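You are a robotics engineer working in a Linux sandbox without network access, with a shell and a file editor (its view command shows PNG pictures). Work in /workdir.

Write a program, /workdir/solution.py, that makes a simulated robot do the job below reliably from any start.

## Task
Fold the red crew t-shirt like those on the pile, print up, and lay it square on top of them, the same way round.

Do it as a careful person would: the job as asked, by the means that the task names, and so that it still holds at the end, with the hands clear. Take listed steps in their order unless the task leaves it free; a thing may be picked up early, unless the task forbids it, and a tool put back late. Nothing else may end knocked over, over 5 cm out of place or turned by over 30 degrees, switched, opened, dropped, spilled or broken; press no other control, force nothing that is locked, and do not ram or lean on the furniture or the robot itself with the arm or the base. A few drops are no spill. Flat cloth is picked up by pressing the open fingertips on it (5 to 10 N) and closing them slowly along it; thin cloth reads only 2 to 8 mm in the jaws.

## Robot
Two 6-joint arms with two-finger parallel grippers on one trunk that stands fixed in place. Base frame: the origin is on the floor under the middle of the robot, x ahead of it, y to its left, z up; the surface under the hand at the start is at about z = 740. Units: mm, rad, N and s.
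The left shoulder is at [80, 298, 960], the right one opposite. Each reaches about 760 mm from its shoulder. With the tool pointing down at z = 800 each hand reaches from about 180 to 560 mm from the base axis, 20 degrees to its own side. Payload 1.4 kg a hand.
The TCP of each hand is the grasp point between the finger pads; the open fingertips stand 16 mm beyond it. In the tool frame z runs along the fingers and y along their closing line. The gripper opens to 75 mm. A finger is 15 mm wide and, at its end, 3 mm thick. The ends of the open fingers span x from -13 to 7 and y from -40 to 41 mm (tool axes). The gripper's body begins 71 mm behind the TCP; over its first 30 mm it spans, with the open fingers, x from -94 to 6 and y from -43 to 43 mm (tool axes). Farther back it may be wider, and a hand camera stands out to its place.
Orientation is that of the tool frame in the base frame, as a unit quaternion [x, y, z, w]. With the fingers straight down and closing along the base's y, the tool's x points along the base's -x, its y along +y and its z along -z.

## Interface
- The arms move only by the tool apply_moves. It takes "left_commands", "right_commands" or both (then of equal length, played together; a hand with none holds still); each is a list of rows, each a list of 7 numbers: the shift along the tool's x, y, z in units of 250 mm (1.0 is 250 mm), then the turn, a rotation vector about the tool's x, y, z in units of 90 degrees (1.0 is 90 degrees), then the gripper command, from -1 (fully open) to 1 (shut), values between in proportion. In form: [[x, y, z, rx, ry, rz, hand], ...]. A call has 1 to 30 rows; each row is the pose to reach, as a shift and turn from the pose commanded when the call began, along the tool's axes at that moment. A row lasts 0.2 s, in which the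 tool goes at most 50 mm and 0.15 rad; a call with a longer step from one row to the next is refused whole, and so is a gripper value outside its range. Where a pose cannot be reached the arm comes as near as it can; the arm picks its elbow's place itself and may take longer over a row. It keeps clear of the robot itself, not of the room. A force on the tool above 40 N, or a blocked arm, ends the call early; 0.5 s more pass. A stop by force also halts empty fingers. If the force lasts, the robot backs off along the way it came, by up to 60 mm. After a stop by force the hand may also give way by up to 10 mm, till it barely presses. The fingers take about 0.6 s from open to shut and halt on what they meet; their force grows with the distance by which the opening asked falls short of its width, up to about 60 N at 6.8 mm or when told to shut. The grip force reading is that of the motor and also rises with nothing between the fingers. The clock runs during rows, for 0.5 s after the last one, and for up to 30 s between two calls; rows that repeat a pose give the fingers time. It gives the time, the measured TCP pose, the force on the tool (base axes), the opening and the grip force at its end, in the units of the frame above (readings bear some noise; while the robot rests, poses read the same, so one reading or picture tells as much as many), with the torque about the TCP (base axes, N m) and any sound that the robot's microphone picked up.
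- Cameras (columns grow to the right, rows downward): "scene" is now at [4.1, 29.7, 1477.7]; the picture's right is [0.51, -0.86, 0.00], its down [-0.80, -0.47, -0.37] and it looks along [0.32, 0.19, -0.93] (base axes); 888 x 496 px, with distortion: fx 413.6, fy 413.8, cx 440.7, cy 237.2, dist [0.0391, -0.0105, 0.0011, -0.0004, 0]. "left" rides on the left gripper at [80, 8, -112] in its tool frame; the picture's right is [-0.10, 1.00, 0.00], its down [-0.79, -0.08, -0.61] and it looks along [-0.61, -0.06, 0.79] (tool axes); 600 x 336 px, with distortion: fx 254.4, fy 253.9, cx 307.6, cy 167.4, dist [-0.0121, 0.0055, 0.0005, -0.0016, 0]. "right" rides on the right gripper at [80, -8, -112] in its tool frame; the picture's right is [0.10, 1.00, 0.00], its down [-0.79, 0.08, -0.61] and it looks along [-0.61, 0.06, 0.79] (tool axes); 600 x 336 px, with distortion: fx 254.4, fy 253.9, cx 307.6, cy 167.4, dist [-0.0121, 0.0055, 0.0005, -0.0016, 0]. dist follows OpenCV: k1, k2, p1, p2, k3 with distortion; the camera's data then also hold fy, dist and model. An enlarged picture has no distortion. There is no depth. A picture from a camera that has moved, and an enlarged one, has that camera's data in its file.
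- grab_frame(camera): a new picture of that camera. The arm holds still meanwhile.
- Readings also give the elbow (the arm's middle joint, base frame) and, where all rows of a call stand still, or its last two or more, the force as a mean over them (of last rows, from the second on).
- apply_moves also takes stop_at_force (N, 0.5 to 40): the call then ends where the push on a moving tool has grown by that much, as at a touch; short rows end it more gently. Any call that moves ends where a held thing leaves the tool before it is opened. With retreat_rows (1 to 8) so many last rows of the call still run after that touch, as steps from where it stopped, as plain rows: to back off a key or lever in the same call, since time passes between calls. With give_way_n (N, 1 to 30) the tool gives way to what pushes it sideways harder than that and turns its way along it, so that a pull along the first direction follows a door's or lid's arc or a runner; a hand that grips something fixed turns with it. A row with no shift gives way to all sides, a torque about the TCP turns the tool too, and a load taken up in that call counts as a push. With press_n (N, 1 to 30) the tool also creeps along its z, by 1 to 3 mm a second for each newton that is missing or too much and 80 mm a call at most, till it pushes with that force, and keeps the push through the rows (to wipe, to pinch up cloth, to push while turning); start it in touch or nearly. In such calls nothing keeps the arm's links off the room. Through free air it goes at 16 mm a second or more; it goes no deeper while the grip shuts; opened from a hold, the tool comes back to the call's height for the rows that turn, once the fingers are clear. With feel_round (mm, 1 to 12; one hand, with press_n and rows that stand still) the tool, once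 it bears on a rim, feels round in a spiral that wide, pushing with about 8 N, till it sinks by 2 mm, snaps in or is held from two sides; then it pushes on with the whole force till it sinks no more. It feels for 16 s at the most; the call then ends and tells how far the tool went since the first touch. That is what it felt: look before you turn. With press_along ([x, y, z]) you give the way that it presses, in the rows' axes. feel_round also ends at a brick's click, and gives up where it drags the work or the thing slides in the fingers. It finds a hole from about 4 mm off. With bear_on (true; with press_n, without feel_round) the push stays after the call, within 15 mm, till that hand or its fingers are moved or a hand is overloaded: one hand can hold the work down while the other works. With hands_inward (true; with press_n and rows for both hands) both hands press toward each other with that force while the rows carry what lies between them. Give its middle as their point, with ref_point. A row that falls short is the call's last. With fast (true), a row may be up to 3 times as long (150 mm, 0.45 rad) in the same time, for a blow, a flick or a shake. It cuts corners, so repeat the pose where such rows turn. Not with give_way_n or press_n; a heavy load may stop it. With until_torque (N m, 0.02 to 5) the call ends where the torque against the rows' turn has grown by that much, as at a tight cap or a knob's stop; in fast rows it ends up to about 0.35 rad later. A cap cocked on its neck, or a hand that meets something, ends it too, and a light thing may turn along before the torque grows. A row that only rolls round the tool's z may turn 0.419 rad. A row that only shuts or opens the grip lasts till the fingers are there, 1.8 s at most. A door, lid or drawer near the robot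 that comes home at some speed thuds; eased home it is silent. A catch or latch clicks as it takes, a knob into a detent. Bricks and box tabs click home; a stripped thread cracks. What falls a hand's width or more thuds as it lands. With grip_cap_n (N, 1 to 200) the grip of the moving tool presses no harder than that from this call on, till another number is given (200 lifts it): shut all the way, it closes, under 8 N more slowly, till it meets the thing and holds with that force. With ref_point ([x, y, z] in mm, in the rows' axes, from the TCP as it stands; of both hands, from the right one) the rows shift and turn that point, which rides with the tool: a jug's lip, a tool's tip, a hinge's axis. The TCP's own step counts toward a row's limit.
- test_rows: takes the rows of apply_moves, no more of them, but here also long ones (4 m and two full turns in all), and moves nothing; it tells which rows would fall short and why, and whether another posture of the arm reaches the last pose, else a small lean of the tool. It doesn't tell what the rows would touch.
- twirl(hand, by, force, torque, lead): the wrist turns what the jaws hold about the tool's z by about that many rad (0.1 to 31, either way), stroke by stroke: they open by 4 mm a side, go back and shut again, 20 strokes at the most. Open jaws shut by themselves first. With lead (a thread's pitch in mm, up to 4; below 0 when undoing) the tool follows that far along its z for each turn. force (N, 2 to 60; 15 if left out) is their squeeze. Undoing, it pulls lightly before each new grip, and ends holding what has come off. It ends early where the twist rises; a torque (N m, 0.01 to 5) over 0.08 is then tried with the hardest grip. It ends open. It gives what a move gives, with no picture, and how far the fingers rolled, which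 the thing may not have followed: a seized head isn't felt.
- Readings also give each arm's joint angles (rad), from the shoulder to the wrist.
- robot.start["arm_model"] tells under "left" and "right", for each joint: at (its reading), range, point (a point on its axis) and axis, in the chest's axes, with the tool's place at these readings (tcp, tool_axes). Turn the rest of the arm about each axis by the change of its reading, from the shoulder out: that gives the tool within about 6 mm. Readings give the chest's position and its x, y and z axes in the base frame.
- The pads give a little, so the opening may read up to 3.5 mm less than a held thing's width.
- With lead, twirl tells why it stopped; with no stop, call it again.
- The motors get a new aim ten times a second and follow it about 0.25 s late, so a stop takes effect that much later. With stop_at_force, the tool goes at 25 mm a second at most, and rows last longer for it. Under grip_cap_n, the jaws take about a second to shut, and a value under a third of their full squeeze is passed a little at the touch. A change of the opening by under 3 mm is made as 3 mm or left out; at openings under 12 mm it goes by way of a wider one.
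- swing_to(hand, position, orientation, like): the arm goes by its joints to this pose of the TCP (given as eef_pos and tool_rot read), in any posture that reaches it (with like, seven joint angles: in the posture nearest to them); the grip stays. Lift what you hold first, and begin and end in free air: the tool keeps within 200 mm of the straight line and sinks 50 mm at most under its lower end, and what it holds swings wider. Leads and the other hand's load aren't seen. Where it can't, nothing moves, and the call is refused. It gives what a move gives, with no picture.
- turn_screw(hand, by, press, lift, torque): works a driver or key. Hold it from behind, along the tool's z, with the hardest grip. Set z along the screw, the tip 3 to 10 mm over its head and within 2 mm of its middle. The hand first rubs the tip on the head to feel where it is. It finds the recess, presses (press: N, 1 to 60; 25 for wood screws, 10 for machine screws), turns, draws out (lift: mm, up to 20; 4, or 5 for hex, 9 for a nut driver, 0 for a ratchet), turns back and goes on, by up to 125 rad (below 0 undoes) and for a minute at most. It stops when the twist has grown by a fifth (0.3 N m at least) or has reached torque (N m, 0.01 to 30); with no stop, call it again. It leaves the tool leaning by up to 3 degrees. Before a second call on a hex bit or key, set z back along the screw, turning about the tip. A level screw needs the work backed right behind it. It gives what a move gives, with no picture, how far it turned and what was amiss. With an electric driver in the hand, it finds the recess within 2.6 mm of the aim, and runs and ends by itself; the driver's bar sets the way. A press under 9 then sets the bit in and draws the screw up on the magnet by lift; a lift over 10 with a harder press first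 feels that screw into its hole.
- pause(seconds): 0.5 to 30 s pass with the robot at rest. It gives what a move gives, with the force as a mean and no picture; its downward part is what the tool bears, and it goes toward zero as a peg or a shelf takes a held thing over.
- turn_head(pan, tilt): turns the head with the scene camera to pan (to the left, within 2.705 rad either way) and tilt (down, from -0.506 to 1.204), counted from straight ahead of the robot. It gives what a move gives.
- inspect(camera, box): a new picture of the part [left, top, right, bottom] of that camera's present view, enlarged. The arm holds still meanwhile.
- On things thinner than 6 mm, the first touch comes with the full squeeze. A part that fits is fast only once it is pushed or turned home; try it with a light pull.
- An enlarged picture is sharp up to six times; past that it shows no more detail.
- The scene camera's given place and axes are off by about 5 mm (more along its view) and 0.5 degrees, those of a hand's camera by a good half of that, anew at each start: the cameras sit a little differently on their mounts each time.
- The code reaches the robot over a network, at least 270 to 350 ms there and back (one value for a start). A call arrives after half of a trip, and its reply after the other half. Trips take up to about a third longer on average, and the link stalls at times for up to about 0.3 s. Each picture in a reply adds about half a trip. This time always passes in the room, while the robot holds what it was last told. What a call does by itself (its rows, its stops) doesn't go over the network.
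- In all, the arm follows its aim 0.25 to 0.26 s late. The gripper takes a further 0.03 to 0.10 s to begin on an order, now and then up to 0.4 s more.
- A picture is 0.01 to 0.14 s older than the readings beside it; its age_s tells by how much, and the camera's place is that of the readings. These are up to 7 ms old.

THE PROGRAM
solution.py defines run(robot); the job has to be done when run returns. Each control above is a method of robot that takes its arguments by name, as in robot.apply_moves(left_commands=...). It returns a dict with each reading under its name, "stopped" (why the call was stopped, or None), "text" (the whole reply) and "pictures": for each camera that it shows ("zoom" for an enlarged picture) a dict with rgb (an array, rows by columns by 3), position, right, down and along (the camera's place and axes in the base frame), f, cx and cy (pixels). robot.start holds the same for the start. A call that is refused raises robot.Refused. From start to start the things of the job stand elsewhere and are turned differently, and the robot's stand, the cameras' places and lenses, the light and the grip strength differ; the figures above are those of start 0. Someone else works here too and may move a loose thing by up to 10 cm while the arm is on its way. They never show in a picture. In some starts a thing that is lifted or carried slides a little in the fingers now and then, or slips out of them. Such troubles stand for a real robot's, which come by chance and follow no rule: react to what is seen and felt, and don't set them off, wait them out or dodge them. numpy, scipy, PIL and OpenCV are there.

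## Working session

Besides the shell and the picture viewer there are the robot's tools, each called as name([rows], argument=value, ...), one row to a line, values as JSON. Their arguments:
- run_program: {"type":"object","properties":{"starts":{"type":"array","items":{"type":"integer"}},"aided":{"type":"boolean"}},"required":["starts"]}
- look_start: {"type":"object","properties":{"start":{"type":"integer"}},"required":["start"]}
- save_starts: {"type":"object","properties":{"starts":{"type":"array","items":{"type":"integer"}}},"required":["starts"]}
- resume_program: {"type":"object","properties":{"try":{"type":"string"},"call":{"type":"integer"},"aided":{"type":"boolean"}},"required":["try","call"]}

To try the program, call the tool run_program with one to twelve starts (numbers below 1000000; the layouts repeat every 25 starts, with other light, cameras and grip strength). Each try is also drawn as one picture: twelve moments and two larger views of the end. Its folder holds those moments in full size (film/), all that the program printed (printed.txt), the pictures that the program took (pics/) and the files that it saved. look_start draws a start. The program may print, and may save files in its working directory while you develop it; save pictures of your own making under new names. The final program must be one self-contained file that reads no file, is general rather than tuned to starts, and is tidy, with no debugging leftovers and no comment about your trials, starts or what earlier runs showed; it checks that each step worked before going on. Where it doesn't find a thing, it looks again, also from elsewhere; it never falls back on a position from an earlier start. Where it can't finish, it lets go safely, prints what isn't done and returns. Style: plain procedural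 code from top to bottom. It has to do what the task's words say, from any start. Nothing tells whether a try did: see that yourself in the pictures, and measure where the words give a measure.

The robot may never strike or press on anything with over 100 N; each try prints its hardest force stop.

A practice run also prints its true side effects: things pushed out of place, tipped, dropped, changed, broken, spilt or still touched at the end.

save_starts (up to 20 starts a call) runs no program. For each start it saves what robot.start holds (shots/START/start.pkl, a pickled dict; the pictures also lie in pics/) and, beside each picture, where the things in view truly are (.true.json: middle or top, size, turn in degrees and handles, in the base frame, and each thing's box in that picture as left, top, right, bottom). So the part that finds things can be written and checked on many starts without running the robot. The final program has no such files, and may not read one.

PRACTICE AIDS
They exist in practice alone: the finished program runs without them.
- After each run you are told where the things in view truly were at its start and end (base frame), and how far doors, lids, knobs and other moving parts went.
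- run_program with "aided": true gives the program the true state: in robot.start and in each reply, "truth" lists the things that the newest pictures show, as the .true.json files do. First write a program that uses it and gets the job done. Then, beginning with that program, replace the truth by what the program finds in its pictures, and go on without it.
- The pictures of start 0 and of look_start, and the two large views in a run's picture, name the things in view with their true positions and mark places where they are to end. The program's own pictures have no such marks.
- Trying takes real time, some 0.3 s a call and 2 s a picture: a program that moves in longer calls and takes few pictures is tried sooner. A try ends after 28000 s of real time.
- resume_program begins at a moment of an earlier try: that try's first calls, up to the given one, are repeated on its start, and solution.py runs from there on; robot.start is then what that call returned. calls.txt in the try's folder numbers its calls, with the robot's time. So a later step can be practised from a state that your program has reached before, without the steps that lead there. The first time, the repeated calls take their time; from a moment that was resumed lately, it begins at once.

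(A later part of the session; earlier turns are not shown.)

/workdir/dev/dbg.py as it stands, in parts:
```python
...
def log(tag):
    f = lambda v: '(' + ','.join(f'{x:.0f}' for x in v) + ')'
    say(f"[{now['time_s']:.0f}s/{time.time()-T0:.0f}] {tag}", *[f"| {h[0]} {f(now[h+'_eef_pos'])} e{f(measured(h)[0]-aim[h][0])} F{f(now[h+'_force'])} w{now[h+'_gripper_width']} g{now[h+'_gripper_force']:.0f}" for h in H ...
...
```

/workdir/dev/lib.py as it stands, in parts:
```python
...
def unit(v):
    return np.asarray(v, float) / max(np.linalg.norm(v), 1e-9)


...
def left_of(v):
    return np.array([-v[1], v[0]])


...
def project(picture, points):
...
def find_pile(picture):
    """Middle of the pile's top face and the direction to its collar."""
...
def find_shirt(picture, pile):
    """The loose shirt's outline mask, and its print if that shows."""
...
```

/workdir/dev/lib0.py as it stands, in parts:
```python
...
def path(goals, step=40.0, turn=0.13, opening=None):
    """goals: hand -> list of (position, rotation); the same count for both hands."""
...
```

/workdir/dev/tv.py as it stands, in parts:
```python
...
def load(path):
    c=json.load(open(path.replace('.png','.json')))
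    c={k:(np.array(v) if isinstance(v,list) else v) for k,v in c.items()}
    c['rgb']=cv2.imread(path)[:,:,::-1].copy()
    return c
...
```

View /tmp/b.png

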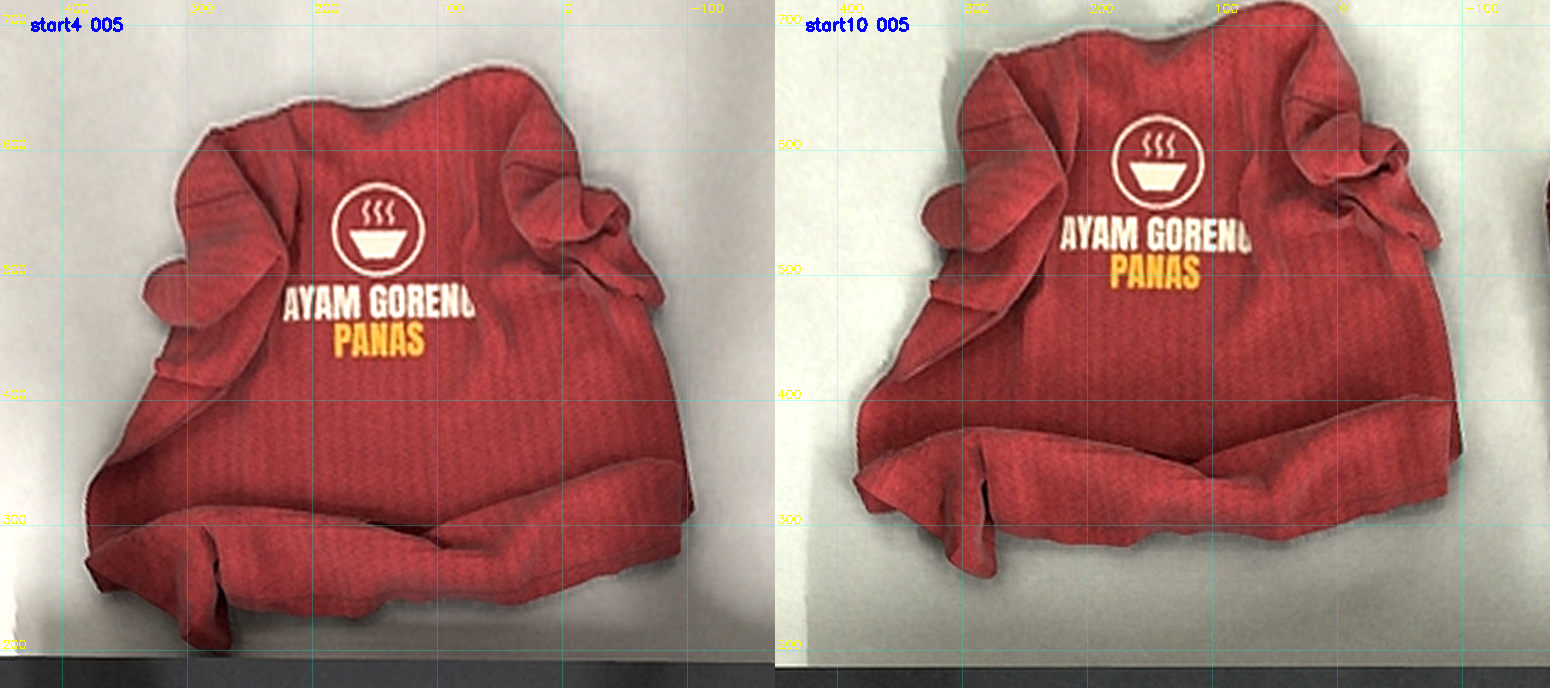

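View /tmp/a.png

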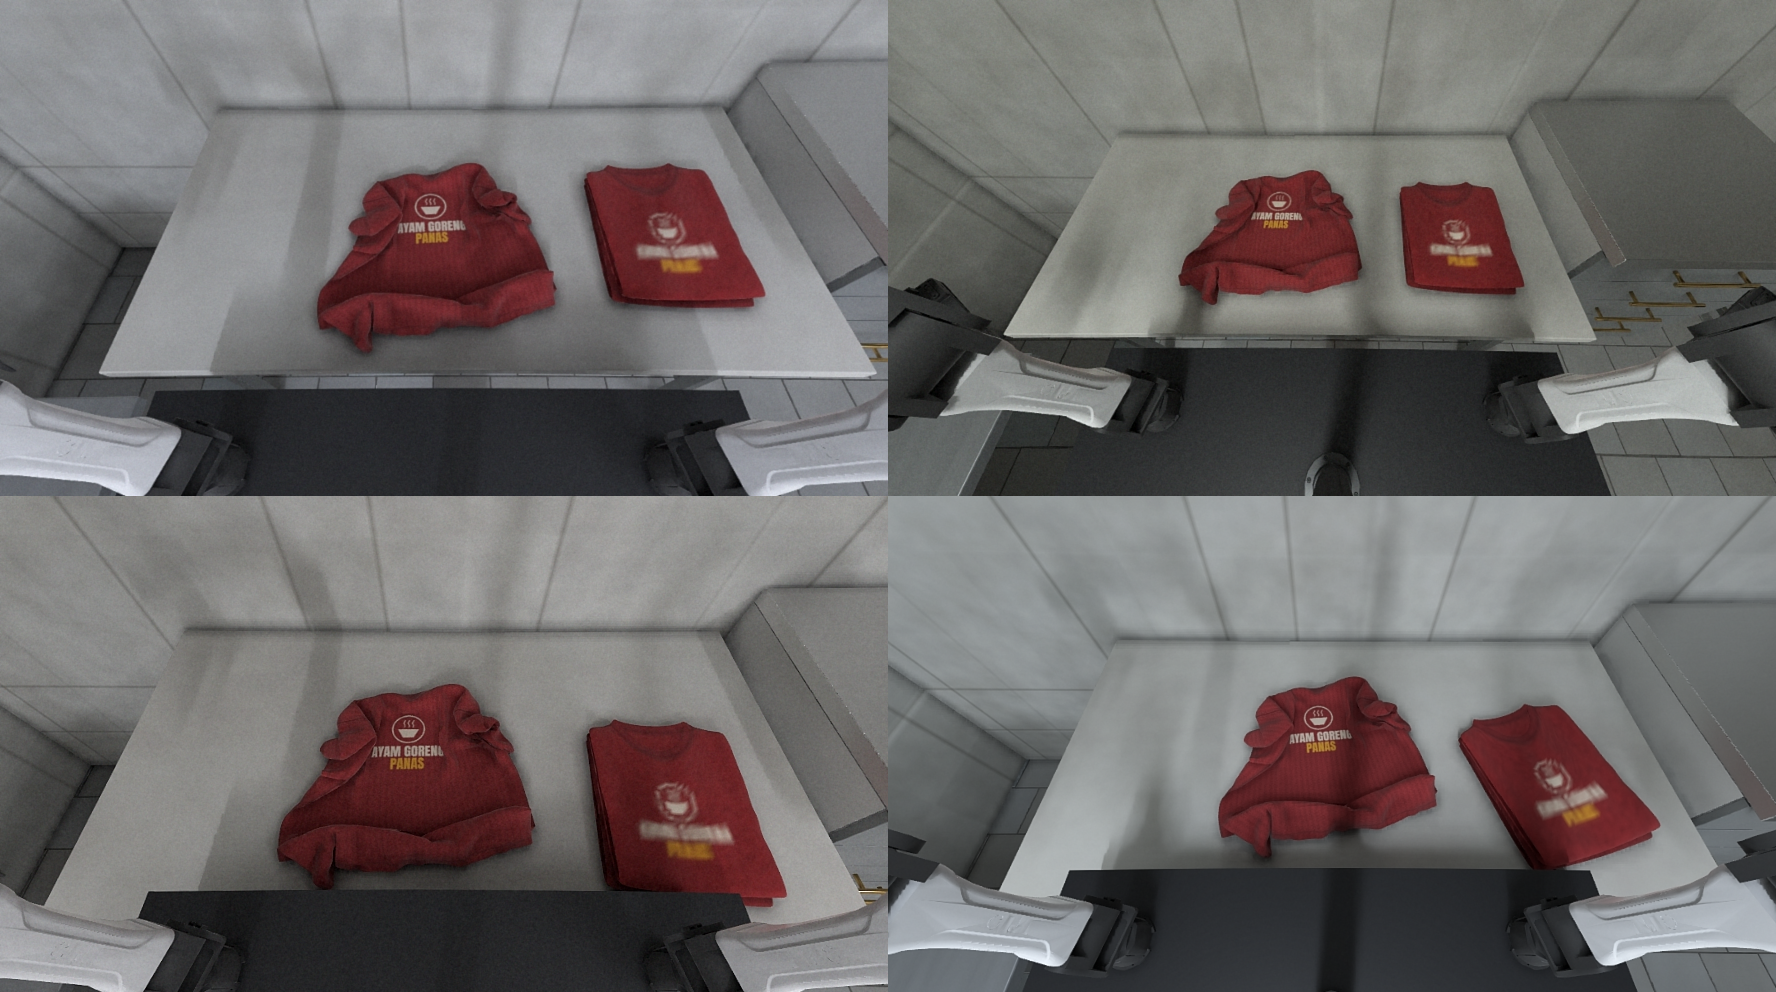

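```bash
cd /workdir; cat > dev/t_cal.py <<'E'
import sys,glob,json,pickle,numpy as np,cv2
sys.path.insert(0,'/workdir/dev')
from tv import load
import lib as S
S.say=lambda *a:None
from scipy import ndimage
def sample(c,P):
    uv=S.project(c,P).astype(np.float32); return cv2.remap(c['rgb'].astype(np.float32).mean(2),uv[...,0],uv[...,1],cv2.INTER_LINEAR)
def board(c):
    xs=np.arange(130,200,.5); ys=np.arange(-380,381,10.)
    X,Y=np.meshgrid(xs,ys,indexing='ij'); g=np.log(sample(c,np.stack([X,Y,X*0+890],-1))+8)
    g=ndimage.uniform_filter1d(g,3,axis=1)
    d=ndimage.gaussian_filter1d(g,2,axis=0,order=1)
    first=np.argmax((d>0.4*d.max(0))&(d>=ndimage.maximum_filter1d(d,9,axis=0)),axis=0); e=xs[first]
    from scipy.stats import theilslopes
    m=theilslopes(e,ys)[0]; b=np.median(e-m*ys)
    out=[]
    for s in (1,-1):
        yy=np.arange(390,445,.5); xx=b+m*s*415-np.arange(4,22,2.)
        X,Y=np.meshgrid(xx,s*yy,indexing='ij'); g=np.log(sample(c,np.stack([X,Y,X*0+890],-1))+8).mean(0)
        out.append(s*yy[np.argmax(ndimage.gaussian_filter1d(g,2,order=1))])
    return b,m*400,(out[0]+out[1])/2,(out[0]-out[1])/2
rows=[];seen=set()
for d in sorted(glob.glob('runs/00[5-9]_start*'),reverse=True):
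    n=int(d.split('start')[1].split('_')[0])
    if n in seen: continue
    try:
        c=load(sorted(glob.glob(d+'/pics/*_scene.png'))[1]); z=load(sorted(glob.glob(d+'/pics/*_zoom.png'))[0])
        T=json.load(open(glob.glob(f'shots/{n}/pics/*scene.true.json')[0]))['things']
    except Exception as e: continue
    seen.add(n)
    pile=S.find_pile(z); sh,mark=S.find_shirt(z,pile)
    t=T[0]; a,b=np.array(t['own_corners'][0][:2]),np.array(t['own_corners'][1][:2]); u=S.unit(b-a); o=np.array(t['centre'][:2])
    rel=mark[0]-o; rel=np.array([rel@u,rel@S.left_of(u)])
    tp=[k for k in T[1:] if k['centre'][2]>760]
    pe=pile[0]+12*pile[1]-np.array(tp[0]['centre'][:2]) if tp else [np.nan]*2
    rows.append([n,*board(c),*rel,*u,*pe])
R=np.array(rows); rel=R[:,5:7]-R[:,5:7].mean(0); u=R[:,7:9]
E=np.stack([rel[:,0]*u[:,0]-rel[:,1]*u[:,1],rel[:,0]*u[:,1]+rel[:,1]*u[:,0]],1)
np.set_printoptions(precision=1,suppress=True,linewidth=150)
M=np.c_[R[:,:5],E,R[:,9:]]; print(M); print(np.nanmean(M,0)); print(np.nanstd(M,0))
A=np.c_[M[:,1:5]-M[:,1:5].mean(0),np.ones(len(M))]
for k in range(5,9):
    ok=~np.isnan(M[:,k]); w=np.linalg.lstsq(A[ok],M[ok,k],rcond=None)[0]; print(k,w,np.std(M[ok,k]-A[ok]@w))
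E
python3 dev/t_cal.py
```

```text
[[  9.  162.7   2.7  -7.  411.5   6.1  -8.1  -1.5 -10.8]
 [  8.  162.9  -2.7  -8.5 414.5   5.3  -3.7   5.   -9.2]
 [  7.  148.4  -2.5  -7.8 410.2 -14.7  -2.7 -13.1  -4.2]
 [  6.  149.8   1.4  -4.2 408.8 -13.8  -4.  -16.1  -0.4]
 [  5.  159.4  -2.5  -6.2 411.8   1.5  -0.9   1.9  -6.4]
 [  4.  158.6   3.5  -3.5 410.5   0.8  -5.   -7.3  -6. ]
 [  3.  157.    0.   -1.2 408.8  -5.8  -0.2  -6.4   1.6]
 [  2.  159.6   1.2  -1.8 415.2   2.1   1.   -1.3  -5.8]
 [ 13.  162.    0.   -0.8 412.2   6.    3.4   0.6  -1.3]
 [ 10.  155.    0.    2.  409.   -5.6   4.5  -8.4   3.9]
 [  1.  154.5   0.   -9.2 412.2  -5.1  -7.7  -9.1 -11.1]
 [  0.  165.5   0.    1.8 414.8   9.6   5.1   5.1  -2.2]
 [ 18.  163.8  -1.8  -0.8 412.2   8.2   3.    5.8  -3.4]
 [ 11.  161.8   1.7   5.5 414.    7.    7.2  -0.5   2. ]
 [ 14.  160.    0.    6.  409.5  -1.    8.9  -3.1   7.8]]
[  7.4 158.7   0.1  -2.4 411.7   0.    0.   -3.2  -3. ]
[5.  4.8 1.8 4.7 2.1 7.4 5.1 6.5 5.3]
5 [ 1.4  0.2 -0.   0.5  0. ] 1.1234279687377513
6 [-0.1 -1.   1.1  0.3  0. ] 0.5787337331643092
7 [ 1.2 -1.1 -0.   0.3 -3.2] 0.6853535765417623
8 [-0.2 -0.6  1.1 -0.7 -3. ] 0.9154828108381464
```

```bash
cd /workdir; for s in 3 6 4 13; do echo == $s; grep -A28 '^panel' runs/009_start$s/log.txt | grep -v size | sed -e 's/top_z: [0-9]*, //; s/lies_open.*neck/neck/; s/own_corners//; s/ e([^)]*)//g' | sed -n '5,17p' | cut -c1-190; done; grep -h -E "closed|raised" runs/00[89]_start*/log.txt | grep -oE "w[0-9.]+ g[0-9]+" | awk '{w=substr($1,2);g=substr($2,2); if (w>0.7 && g+0<30) print}' | tr '\n' ' '; python3 - <<'E'
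import cv2,glob,numpy as np
rows=[]
for s in (13,4,3,1):
    fs=sorted(glob.glob(f'/workdir/runs/009_start{s}/pics/*_scene.png'))[-3:]
    rows.append(np.hstack([cv2.convertScaleAbs(cv2.imread(f)[0:330,330:830],alpha=1.4) for f in fs]))
cv2.imwrite('/tmp/a.png',np.vstack(rows))
E
```

```text
== 3
[84s/913] touched | l (274,68,762) F(0,0,5) w75.0 g0 | r (556,62,760) F(4,4,5) w74.9 g0
[90s/1098] closed | l (277,78,761) F(2,1,8) w6.6 g8 | r (554,75,758) F(-0,1,8) w6.4 g9
[92s/1154] raised | l (278,71,776) F(0,-1,-2) w6.2 g6 | r (551,65,769) F(-3,-2,-1) w6.2 g6
[100s/1361] carry | l (326,-219,1282) F(-1,5,-7) w4.1 g50 | r (526,-418,1298) F(-5,3,-4) w6.0 g6
   truth {centre: [416, -337, 1119], : [[423, -454, 923], [515, -417, 1234], [434, -367, 1128], [467, -368, 825]], neck: [545, -462, 1181]}
[104s/1444] carry | l (453,-69,1083) F(5,-6,3) w4.1 g50 | r (666,-268,1072) F(-10,-0,-6) w6.0 g5
   truth {centre: [532, -195, 914], : [[518, -338, 811], [647, -268, 1008], [568, -227, 900], [487, -346, 781]], neck: [692, -299, 942]}
[109s/1603] carry | l (285,-269,821) F(-3,8,0) w4.1 g50 | r (496,-467,811) F(2,2,0) w6.0 g6
   truth {centre: [458, -283, 795], : [[512, -353, 785], [503, -427, 783], [520, -307, 798], [487, -346, 780]], neck: [608, -399, 781]}
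[113s/1718] carry | l (274,-256,870) F(1,-1,0) w30.1 g0 | r (495,-470,874) F(2,-1,-0) w30.0 g0
[113s/1718] released | l (274,-256,870) F(1,-1,0) w30.1 g0 | r (495,-470,874) F(2,-1,-0) w30.0 g0
[118s/1728] carry | l (116,556,999) F(-2,-4,-2) w30.1 g0 | r (118,-558,1002) F(-2,4,-3) w30.0 g0
   truth {centre: [459, -282, 792], : [[512, -353, 784], [505, -426, 783], [520, -307, 798], [487, -346, 780]], neck: [609, -398, 781]}
== 6
[81s/900] touched | l (258,63,761) F(-2,2,4) w50.0 g0 | r (555,55,760) F(-4,-3,7) w50.4 g0
[88s/1040] closed | l (260,68,759) F(2,1,7) w4.0 g14 | r (558,61,760) F(-1,-1,9) w3.2 g16
[89s/1076] raised | l (261,64,775) F(3,-1,-2) w3.6 g13 | r (555,58,769) F(1,1,-1) w3.2 g14
[98s/1249] carry | l (291,-202,1289) F(-0,2,-3) w3.6 g13 | r (509,-412,1295) F(-4,2,-5) w3.2 g15
   truth {centre: [369, -292, 1081], : [[326, -297, 806], [238, -254, 969], [451, -371, 1098], [416, -382, 811]], neck: [545, -447, 1161]}
[102s/1341] carry | l (434,-45,1072) F(-4,4,-5) w3.6 g13 | r (654,-252,1057) F(-10,0,-5) w3.2 g14
   truth {centre: [480, -146, 879], : [[350, -261, 781], [337, -93, 773], [581, -214, 856], [445, -340, 784]], neck: [691, -268, 909]}
[107s/1473] carry | l (255,-253,822) F(-2,8,0) w3.6 g13 | r (481,-460,811) F(9,-2,-1) w3.2 g14
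   truth {centre: [413, -219, 788], : [[350, -261, 781], [301, -73, 748], [530, -290, 787], [444, -339, 780]], neck: [595, -380, 781]}
[110s/1577] carry | l (248,-238,870) F(-0,3,-1) w29.6 g0 | r (487,-466,874) F(-4,2,-1) w30.4 g0
[110s/1577] released | l (248,-238,870) F(-0,3,-1) w29.6 g0 | r (487,-466,874) F(-4,2,-1) w30.4 g0
[115s/1584] carry | l (113,557,1002) F(-1,-3,-2) w29.6 g0 | r (120,-560,998) F(0,-0,0) w30.4 g0
   truth {centre: [413, -218, 786], : [[350, -261, 781], [302, -73, 748], [531, -289, 787], [444, -339, 780]], neck: [596, -380, 781]}
== 4
[87s/998] touched | l (268,65,761) F(0,-0,4) w60.1 g0 | r (566,61,758) F(-3,-2,4) w60.3 g0
[91s/1092] closed | l (270,70,760) F(0,1,8) w4.7 g48 | r (567,73,756) F(-2,-0,8) w2.9 g45
[93s/1139] raised | l (272,65,776) F(1,-1,-1) w4.5 g48 | r (563,64,770) F(-1,0,-0) w2.9 g44
   EXTRA None {'the left forearm leant on something, up to 5 N': ''}
[101s/1372] carry | l (337,-180,1284) F(-0,3,-8) w4.1 g46 | r (567,-367,1300) F(-7,1,-6) w2.9 g44
   truth {centre: [412, -264, 1104], : [[393, -292, 831], [303, -253, 1038], [448, -313, 1125], [491, -344, 830]], neck: [608, -373, 1192]}
[105s/1470] carry | l (448,-19,1083) F(-6,4,-7) w4.1 g45 | r (692,-199,1076) F(5,2,3) w2.9 g44
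   truth {centre: [514, -117, 900], : [[390, -265, 782], [432, -87, 807], [566, -163, 895], [518, -299, 783]], neck: [730, -199, 957]}
[110s/1667] carry | l (287,-254,820) F(-1,5,-0) w4.1 g46 | r (528,-435,811) F(0,1,1) w2.9 g44
   truth {centre: [451, -211, 795], : [[390, -266, 781], [423, -107, 796], [524, -244, 793], [518, -300, 780]], neck: [634, -358, 781]}
[114s/1816] carry | l (277,-243,871) F(4,-8,-1) w30.1 g0 | r (526,-439,873) F(6,-2,1) w29.9 g0
[114s/1816] released | l (277,-243,871) F(4,-8,-1) w30.1 g0 | r (526,-439,873) F(6,-2,1) w29.9 g0
[120s/1823] carry | l (119,553,1002) F(-1,-4,-2) w30.1 g0 | r (122,-556,998) F(-1,4,-3) w29.9 g0
== 13
[88s/998] touched | l (280,66,761) F(2,-2,7) w59.6 g0 | r (566,62,762) F(-6,-4,6) w59.4 g0
[91s/1081] closed | l (282,69,760) F(1,-0,7) w5.2 g47 | r (565,69,762) F(-0,0,8) w4.6 g44
[92s/1127] raised | l (282,68,772) F(1,1,-1) w5.2 g46 | r (559,61,771) F(-5,-3,0) w4.5 g44
[101s/1373] carry | l (376,-185,1277) F(-1,5,-7) w5.0 g45 | r (583,-369,1295) F(-5,3,-3) w4.3 g43
   truth {centre: [476, -288, 1127], : [[573, -421, 932], [593, -395, 1229], [464, -305, 1110], [521, -326, 828]], neck: [614, -388, 1191]}
[105s/1509] carry | l (494,-33,1078) F(4,-4,2) w5.0 g45 | r (715,-210,1067) F(-7,-0,-3) w4.3 g43
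   truth {centre: [587, -138, 919], : [[645, -290, 781], [725, -235, 993], [582, -166, 883], [533, -291, 781]], neck: [744, -222, 954]}
[110s/1739] carry | l (309,-274,818) F(-3,9,0) w5.0 g45 | r (530,-457,810) F(3,0,1) w4.3 g43
   truth {centre: [493, -259, 791], : [[646, -288, 781], [575, -421, 781], [538, -256, 787], [533, -291, 780]], neck: [626, -375, 784]}
[114s/1908] carry | l (296,-263,865) F(5,-8,1) w30.0 g0 | r (523,-463,869) F(-6,3,-2) w30.2 g0
[114s/1908] released | l (296,-263,865) F(5,-8,1) w30.0 g0 | r (523,-463,869) F(-6,3,-2) w30.2 g0
[119s/1919] carry | l (114,557,996) F(-0,-3,-1) w30.0 g0 | r (120,-559,997) F(-0,5,-2) w30.2 g0
   truth {centre: [493, -259, 790], : [[646, -288, 781], [575, -421, 781], [538, -256, 787], [533, -291, 780]], neck: [626, -375, 784]}
w2.3 g10 w3.6 g13 w2.3 g10 w3.6 g13 w32.8 g0 w32.8 g0 w38.0 g0 w38.0 g0 w44.5 g0 w43.6 g0 w50.1 g0 w49.8 g0 w36.0 g0 w31.5 g0 w3.5 g20 w3.2 g19 w3.5 g14 w3.5 g14 w2.6 g24 w2.6 g23 w6.6 g8 w6.4 g9 w6.2 g6 w6.2 g6 w4.0 g14 w3.2 g16 w3.6 g13 w3.2 g14 
```

View /tmp/a.png

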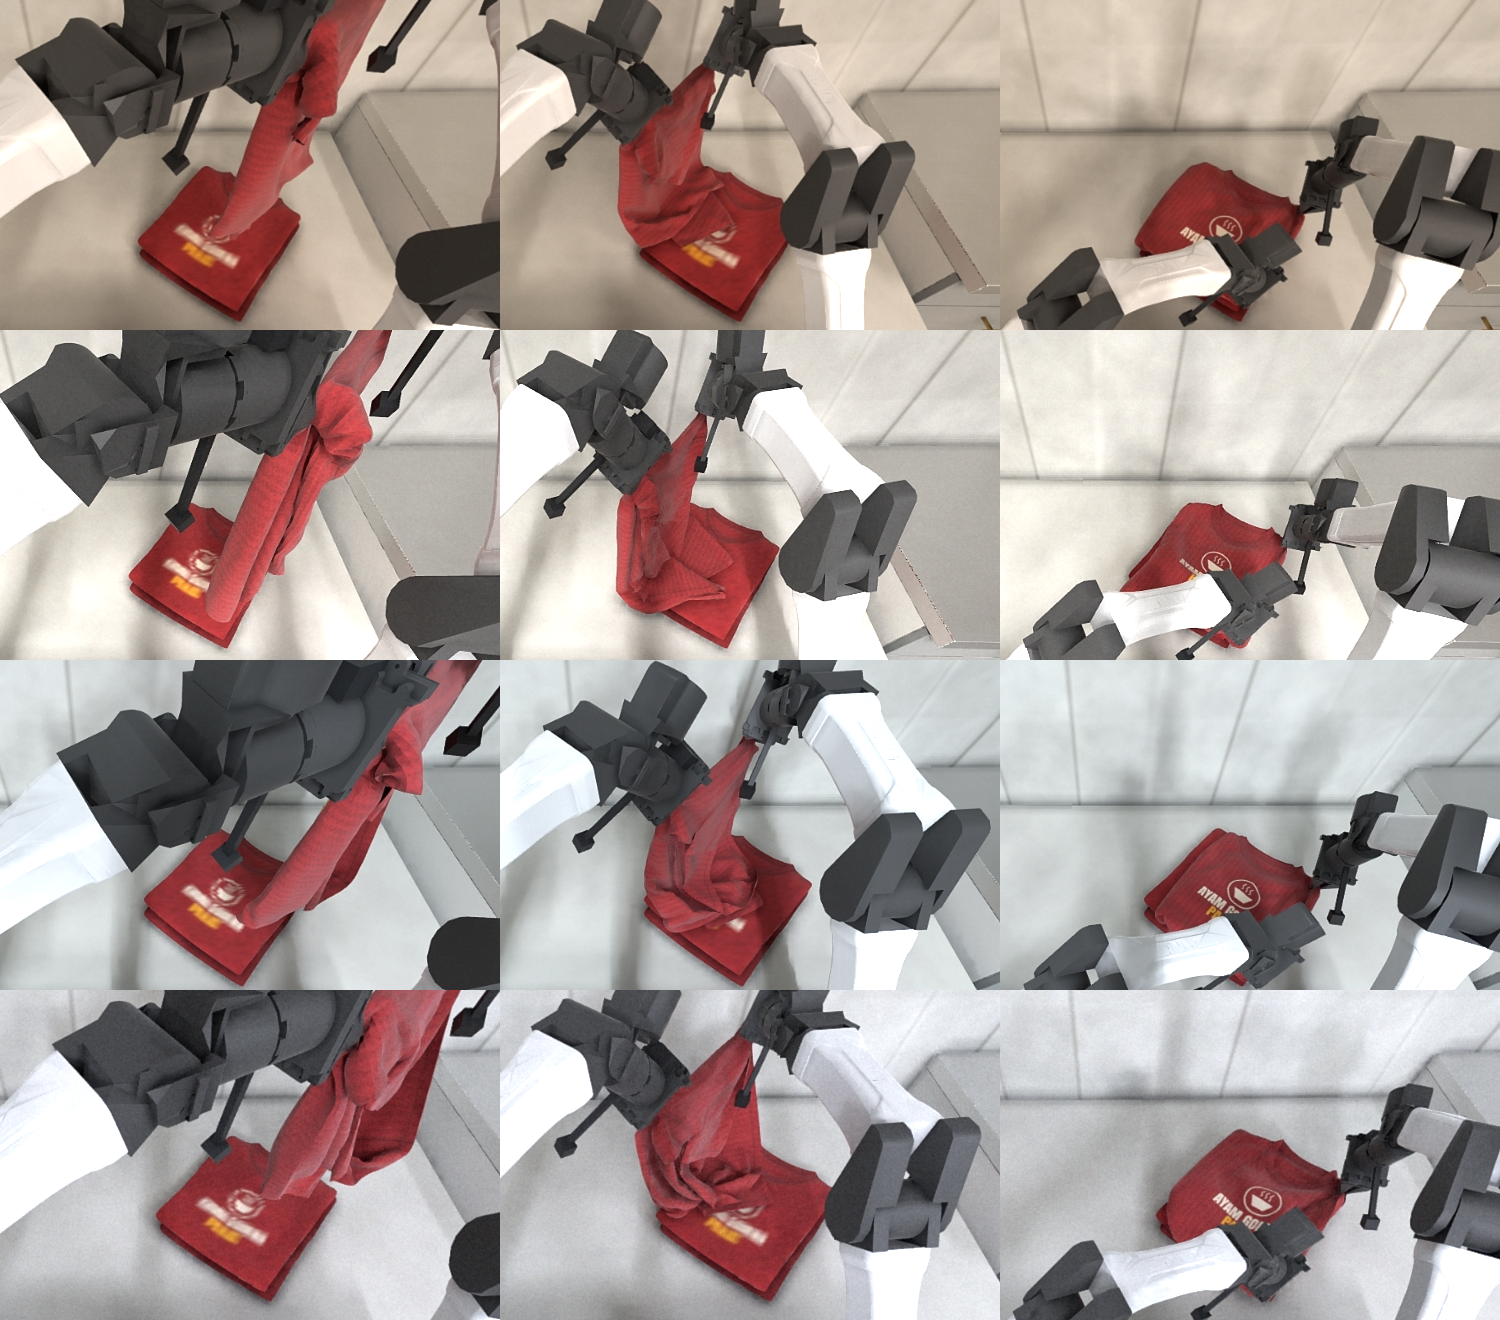

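```bash
cd /workdir; for s in 0 1 2 3 4 5 6 7 8 9 10 13; do echo -n "$s: "; grep -oE "top_z: [0-9]+," runs/009_start$s/log.txt | tr -d '\n' | sed 's/top_z: //g'; echo; grep -E "^bring|^pile" runs/009_start$s/log.txt | tail -2 | cut -c1-150; grep "779\]" runs/009_start$s/log.txt | uniq | cut -c1-70 | tr -d '\n'; echo; done; grep -n "cap\|close" dev/e5.py dev/lib5.py | cut -c1-220 | head -30; grep -c . runs/009_start3/calls.txt; sed -n '44,52p' runs/009_start3/calls.txt | cut -c1-300
```

```text
0: 803,1238,786,1137,767,779,
bring [ 541.08 -342.15] 8.400472204831143 (289.0, 570, -240, -42, (0.7814221988746051))
pile ((16.32493918179729), ([ 567.35, -202.94]), ([ 0.82, -0.57]), (146.52173913043478), (168.0), ([ 0.79, -0.61]))

1: 803,1238,784,1150,781,781,1326,1083,826,826,827,
bring [ 518.   -486.16] -0.4728196305175651 (248.0, 530, -290, -42, (0.7094619314359497))
pile ((16.83932929173691), ([ 544.39, -295.83]), ([ 0.77, -0.64]), (149.0), (167.0), ([ 0.75, -0.66]))
   truth {centre: [722, 201, 970], top_z: 1150, own_corners: [[664, 40   truth {centre: [562, -300, 769], size: [286, 372, 20], yaw: -131, t
2: 803,1248,783,1145,777,778,1317,1082,838,832,829,
bring [ 431.54 -342.83] 13.386598563594703 ((343.8752730395503), 490, -240, -42, (1.0362509101318342))
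pile ((12.748905982249752), ([ 479.76, -202.07]), ([ 0.82, -0.57]), (144.43478260869568), (169.5), ([ 0.8, -0.6]))
   truth {centre: [433, -337, 769], size: [286, 372, 20], yaw: -75, ti   truth {centre: [490, -210, 769], size: [286, 372, 20], yaw: -127, t   truth {centre: [441, -352, 769], size: [286, 372, 20], yaw: -81, ti
3: 803,1246,785,1156,774,774,1327,1100,834,834,830,
bring [ 386.68 -482.69] 17.337961850057102 ((243.44800210478033), 510, -290, -42, (0.8114933403492678))
pile ((12.962660135830475), ([ 499.04, -274.31]), ([ 0.75, -0.66]), (144.21739130434784), (162.5), ([ 0.72, -0.69]))
   truth {centre: [393, -484, 769], size: [286, 372, 20], yaw: -72, ti[53s/779] carry | l (269,422,778) e(9,-0,8) F(1,-1,1) w2.7 g50 | r (27   truth {centre: [517, -289, 769], size: [286, 372, 20], yaw: -133, t   truth {centre: [427, -478, 769], size: [286, 372, 20], yaw: -73, ti
4: 803,1248,785,1149,768,769,1322,1099,836,835,834,
bring [ 444.65 -353.81] 0.06233563698434744 (259.0, 500, -260, -42, (0.7970330231585055))
pile ((12.489044156638899), ([ 498.5, -239.7]), ([ 0.81, -0.58]), (143.13043478260872), (165.5), ([ 0.79, -0.62]))
   truth {centre: [514, -245, 769], size: [286, 372, 20], yaw: -127, t
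5: 803,1230,791,1129,776,784,
bring [ 425.9  -439.32] 11.28188417177315 (240.0, 510, -290, -42, (0.7510290527290283))
pile ((18.69267463005113), ([ 499.16, -246.63]), ([ 0.8, -0.6]), (149.5217391304348), (169.0), ([ 0.78, -0.63]))
   truth {centre: [424, -433, 769], size: [286, 372, 20], yaw: -77, ti
6: 803,1242,791,1143,768,769,1310,1069,828,827,820,
bring [ 342.82 -440.83] -3.9910451684781294 (253.0, 490, -280, -42, (0.7787273397374829))
pile ((13.471105624098099), ([ 473.71, -265.98]), ([ 0.75, -0.67]), (147.6521739130435), (162.0), ([ 0.74, -0.67]))
   truth {centre: [359, -440, 769], size: [286, 372, 20], yaw: -93, ti   truth {centre: [500, -276, 769], size: [286, 372, 20], yaw: -132, t   truth {centre: [362, -441, 769], size: [286, 372, 20], yaw: -104, t
7: 803,1240,786,1137,775,775,1326,1080,828,822,822,
bring [ 456.85 -491.47] -6.376585980164976 (240.0, 510, -290, -42, (0.44078659948861193))
pile ((14.147151160374372), ([ 507.93, -283.71]), ([ 0.77, -0.64]), (148.8695652173913), (163.0), ([ 0.76, -0.65]))
   truth {centre: [470, -487, 769], size: [286, 372, 20], yaw: -96, ti   truth {centre: [532, -293, 769], size: [286, 372, 20], yaw: -130, t   truth {centre: [483, -483, 769], size: [286, 372, 20], yaw: -95, ti
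8: 803,1233,780,1130,782,782,
bring [ 482.79 -517.96] -6.278090497828987 (240.0, 510, -290, -42, (0.693333560152424))
pile ((15.317694963794388), ([ 491.08, -265.64]), ([ 0.86, -0.51]), (146.39130434782612), (168.5), ([ 0.88, -0.48]))
   truth {centre: [478, -509, 769], size: [286, 372, 20], yaw: -95, ti
9: 803,1229,788,1136,775,784,
bring [ 511.33 -352.88] -2.979560105880533 (262.0, 540, -270, -42, (0.7839816726319644))
pile ((13.502253711716433), ([ 540.57, -245.36]), ([ 0.81, -0.59]), (145.39130434782612), (167.0), ([ 0.79, -0.62]))

10: 803,1236,788,1141,782,791,1319,1097,826,826,826,
bring [ 437.72 -318.26] 6.40374465137999 ((373.3712476981584), 490, -240, -42, (1.134570825660528))
pile ((12.405226432130368), ([ 482.94, -205.35]), ([ 0.81, -0.58]), (142.56521739130437), (164.5), ([ 0.78, -0.62]))
   truth {centre: [501, -220, 769], size: [286, 372, 20], yaw: -128, t
13: 803,1231,787,1134,774,774,1307,1094,831,824,822,
bring [ 438.25 -399.36] -4.700029907333162 (240.0, 510, -290, -42, (0.6390259499088238))
pile ((15.339446960916279), ([ 507.4 , -261.83]), ([ 0.78, -0.63]), (148.69565217391303), (167.0), ([ 0.77, -0.64]))
   truth {centre: [438, -398, 769], size: [286, 372, 20], yaw: -93, ti   truth {centre: [515, -273, 769], size: [286, 372, 20], yaw: -130, t   truth {centre: [456, -392, 769], size: [286, 372, 20], yaw: -94, ti
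dev/lib5.py:249:        send(robot, rows, **({'grip_cap_n': 45} if P['c'] == 1 else {}))
dev/lib5.py:250:        log('closed')
54
44 109.3 s apply_moves
45 109.6 s grab_frame
46 111.0 s apply_moves
47 112.9 s apply_moves
48 117.9 s apply_moves
49 118.2 s inspect
50 122.0 s apply_moves
51 128.7 s apply_moves
52 130.6 s apply_moves
```

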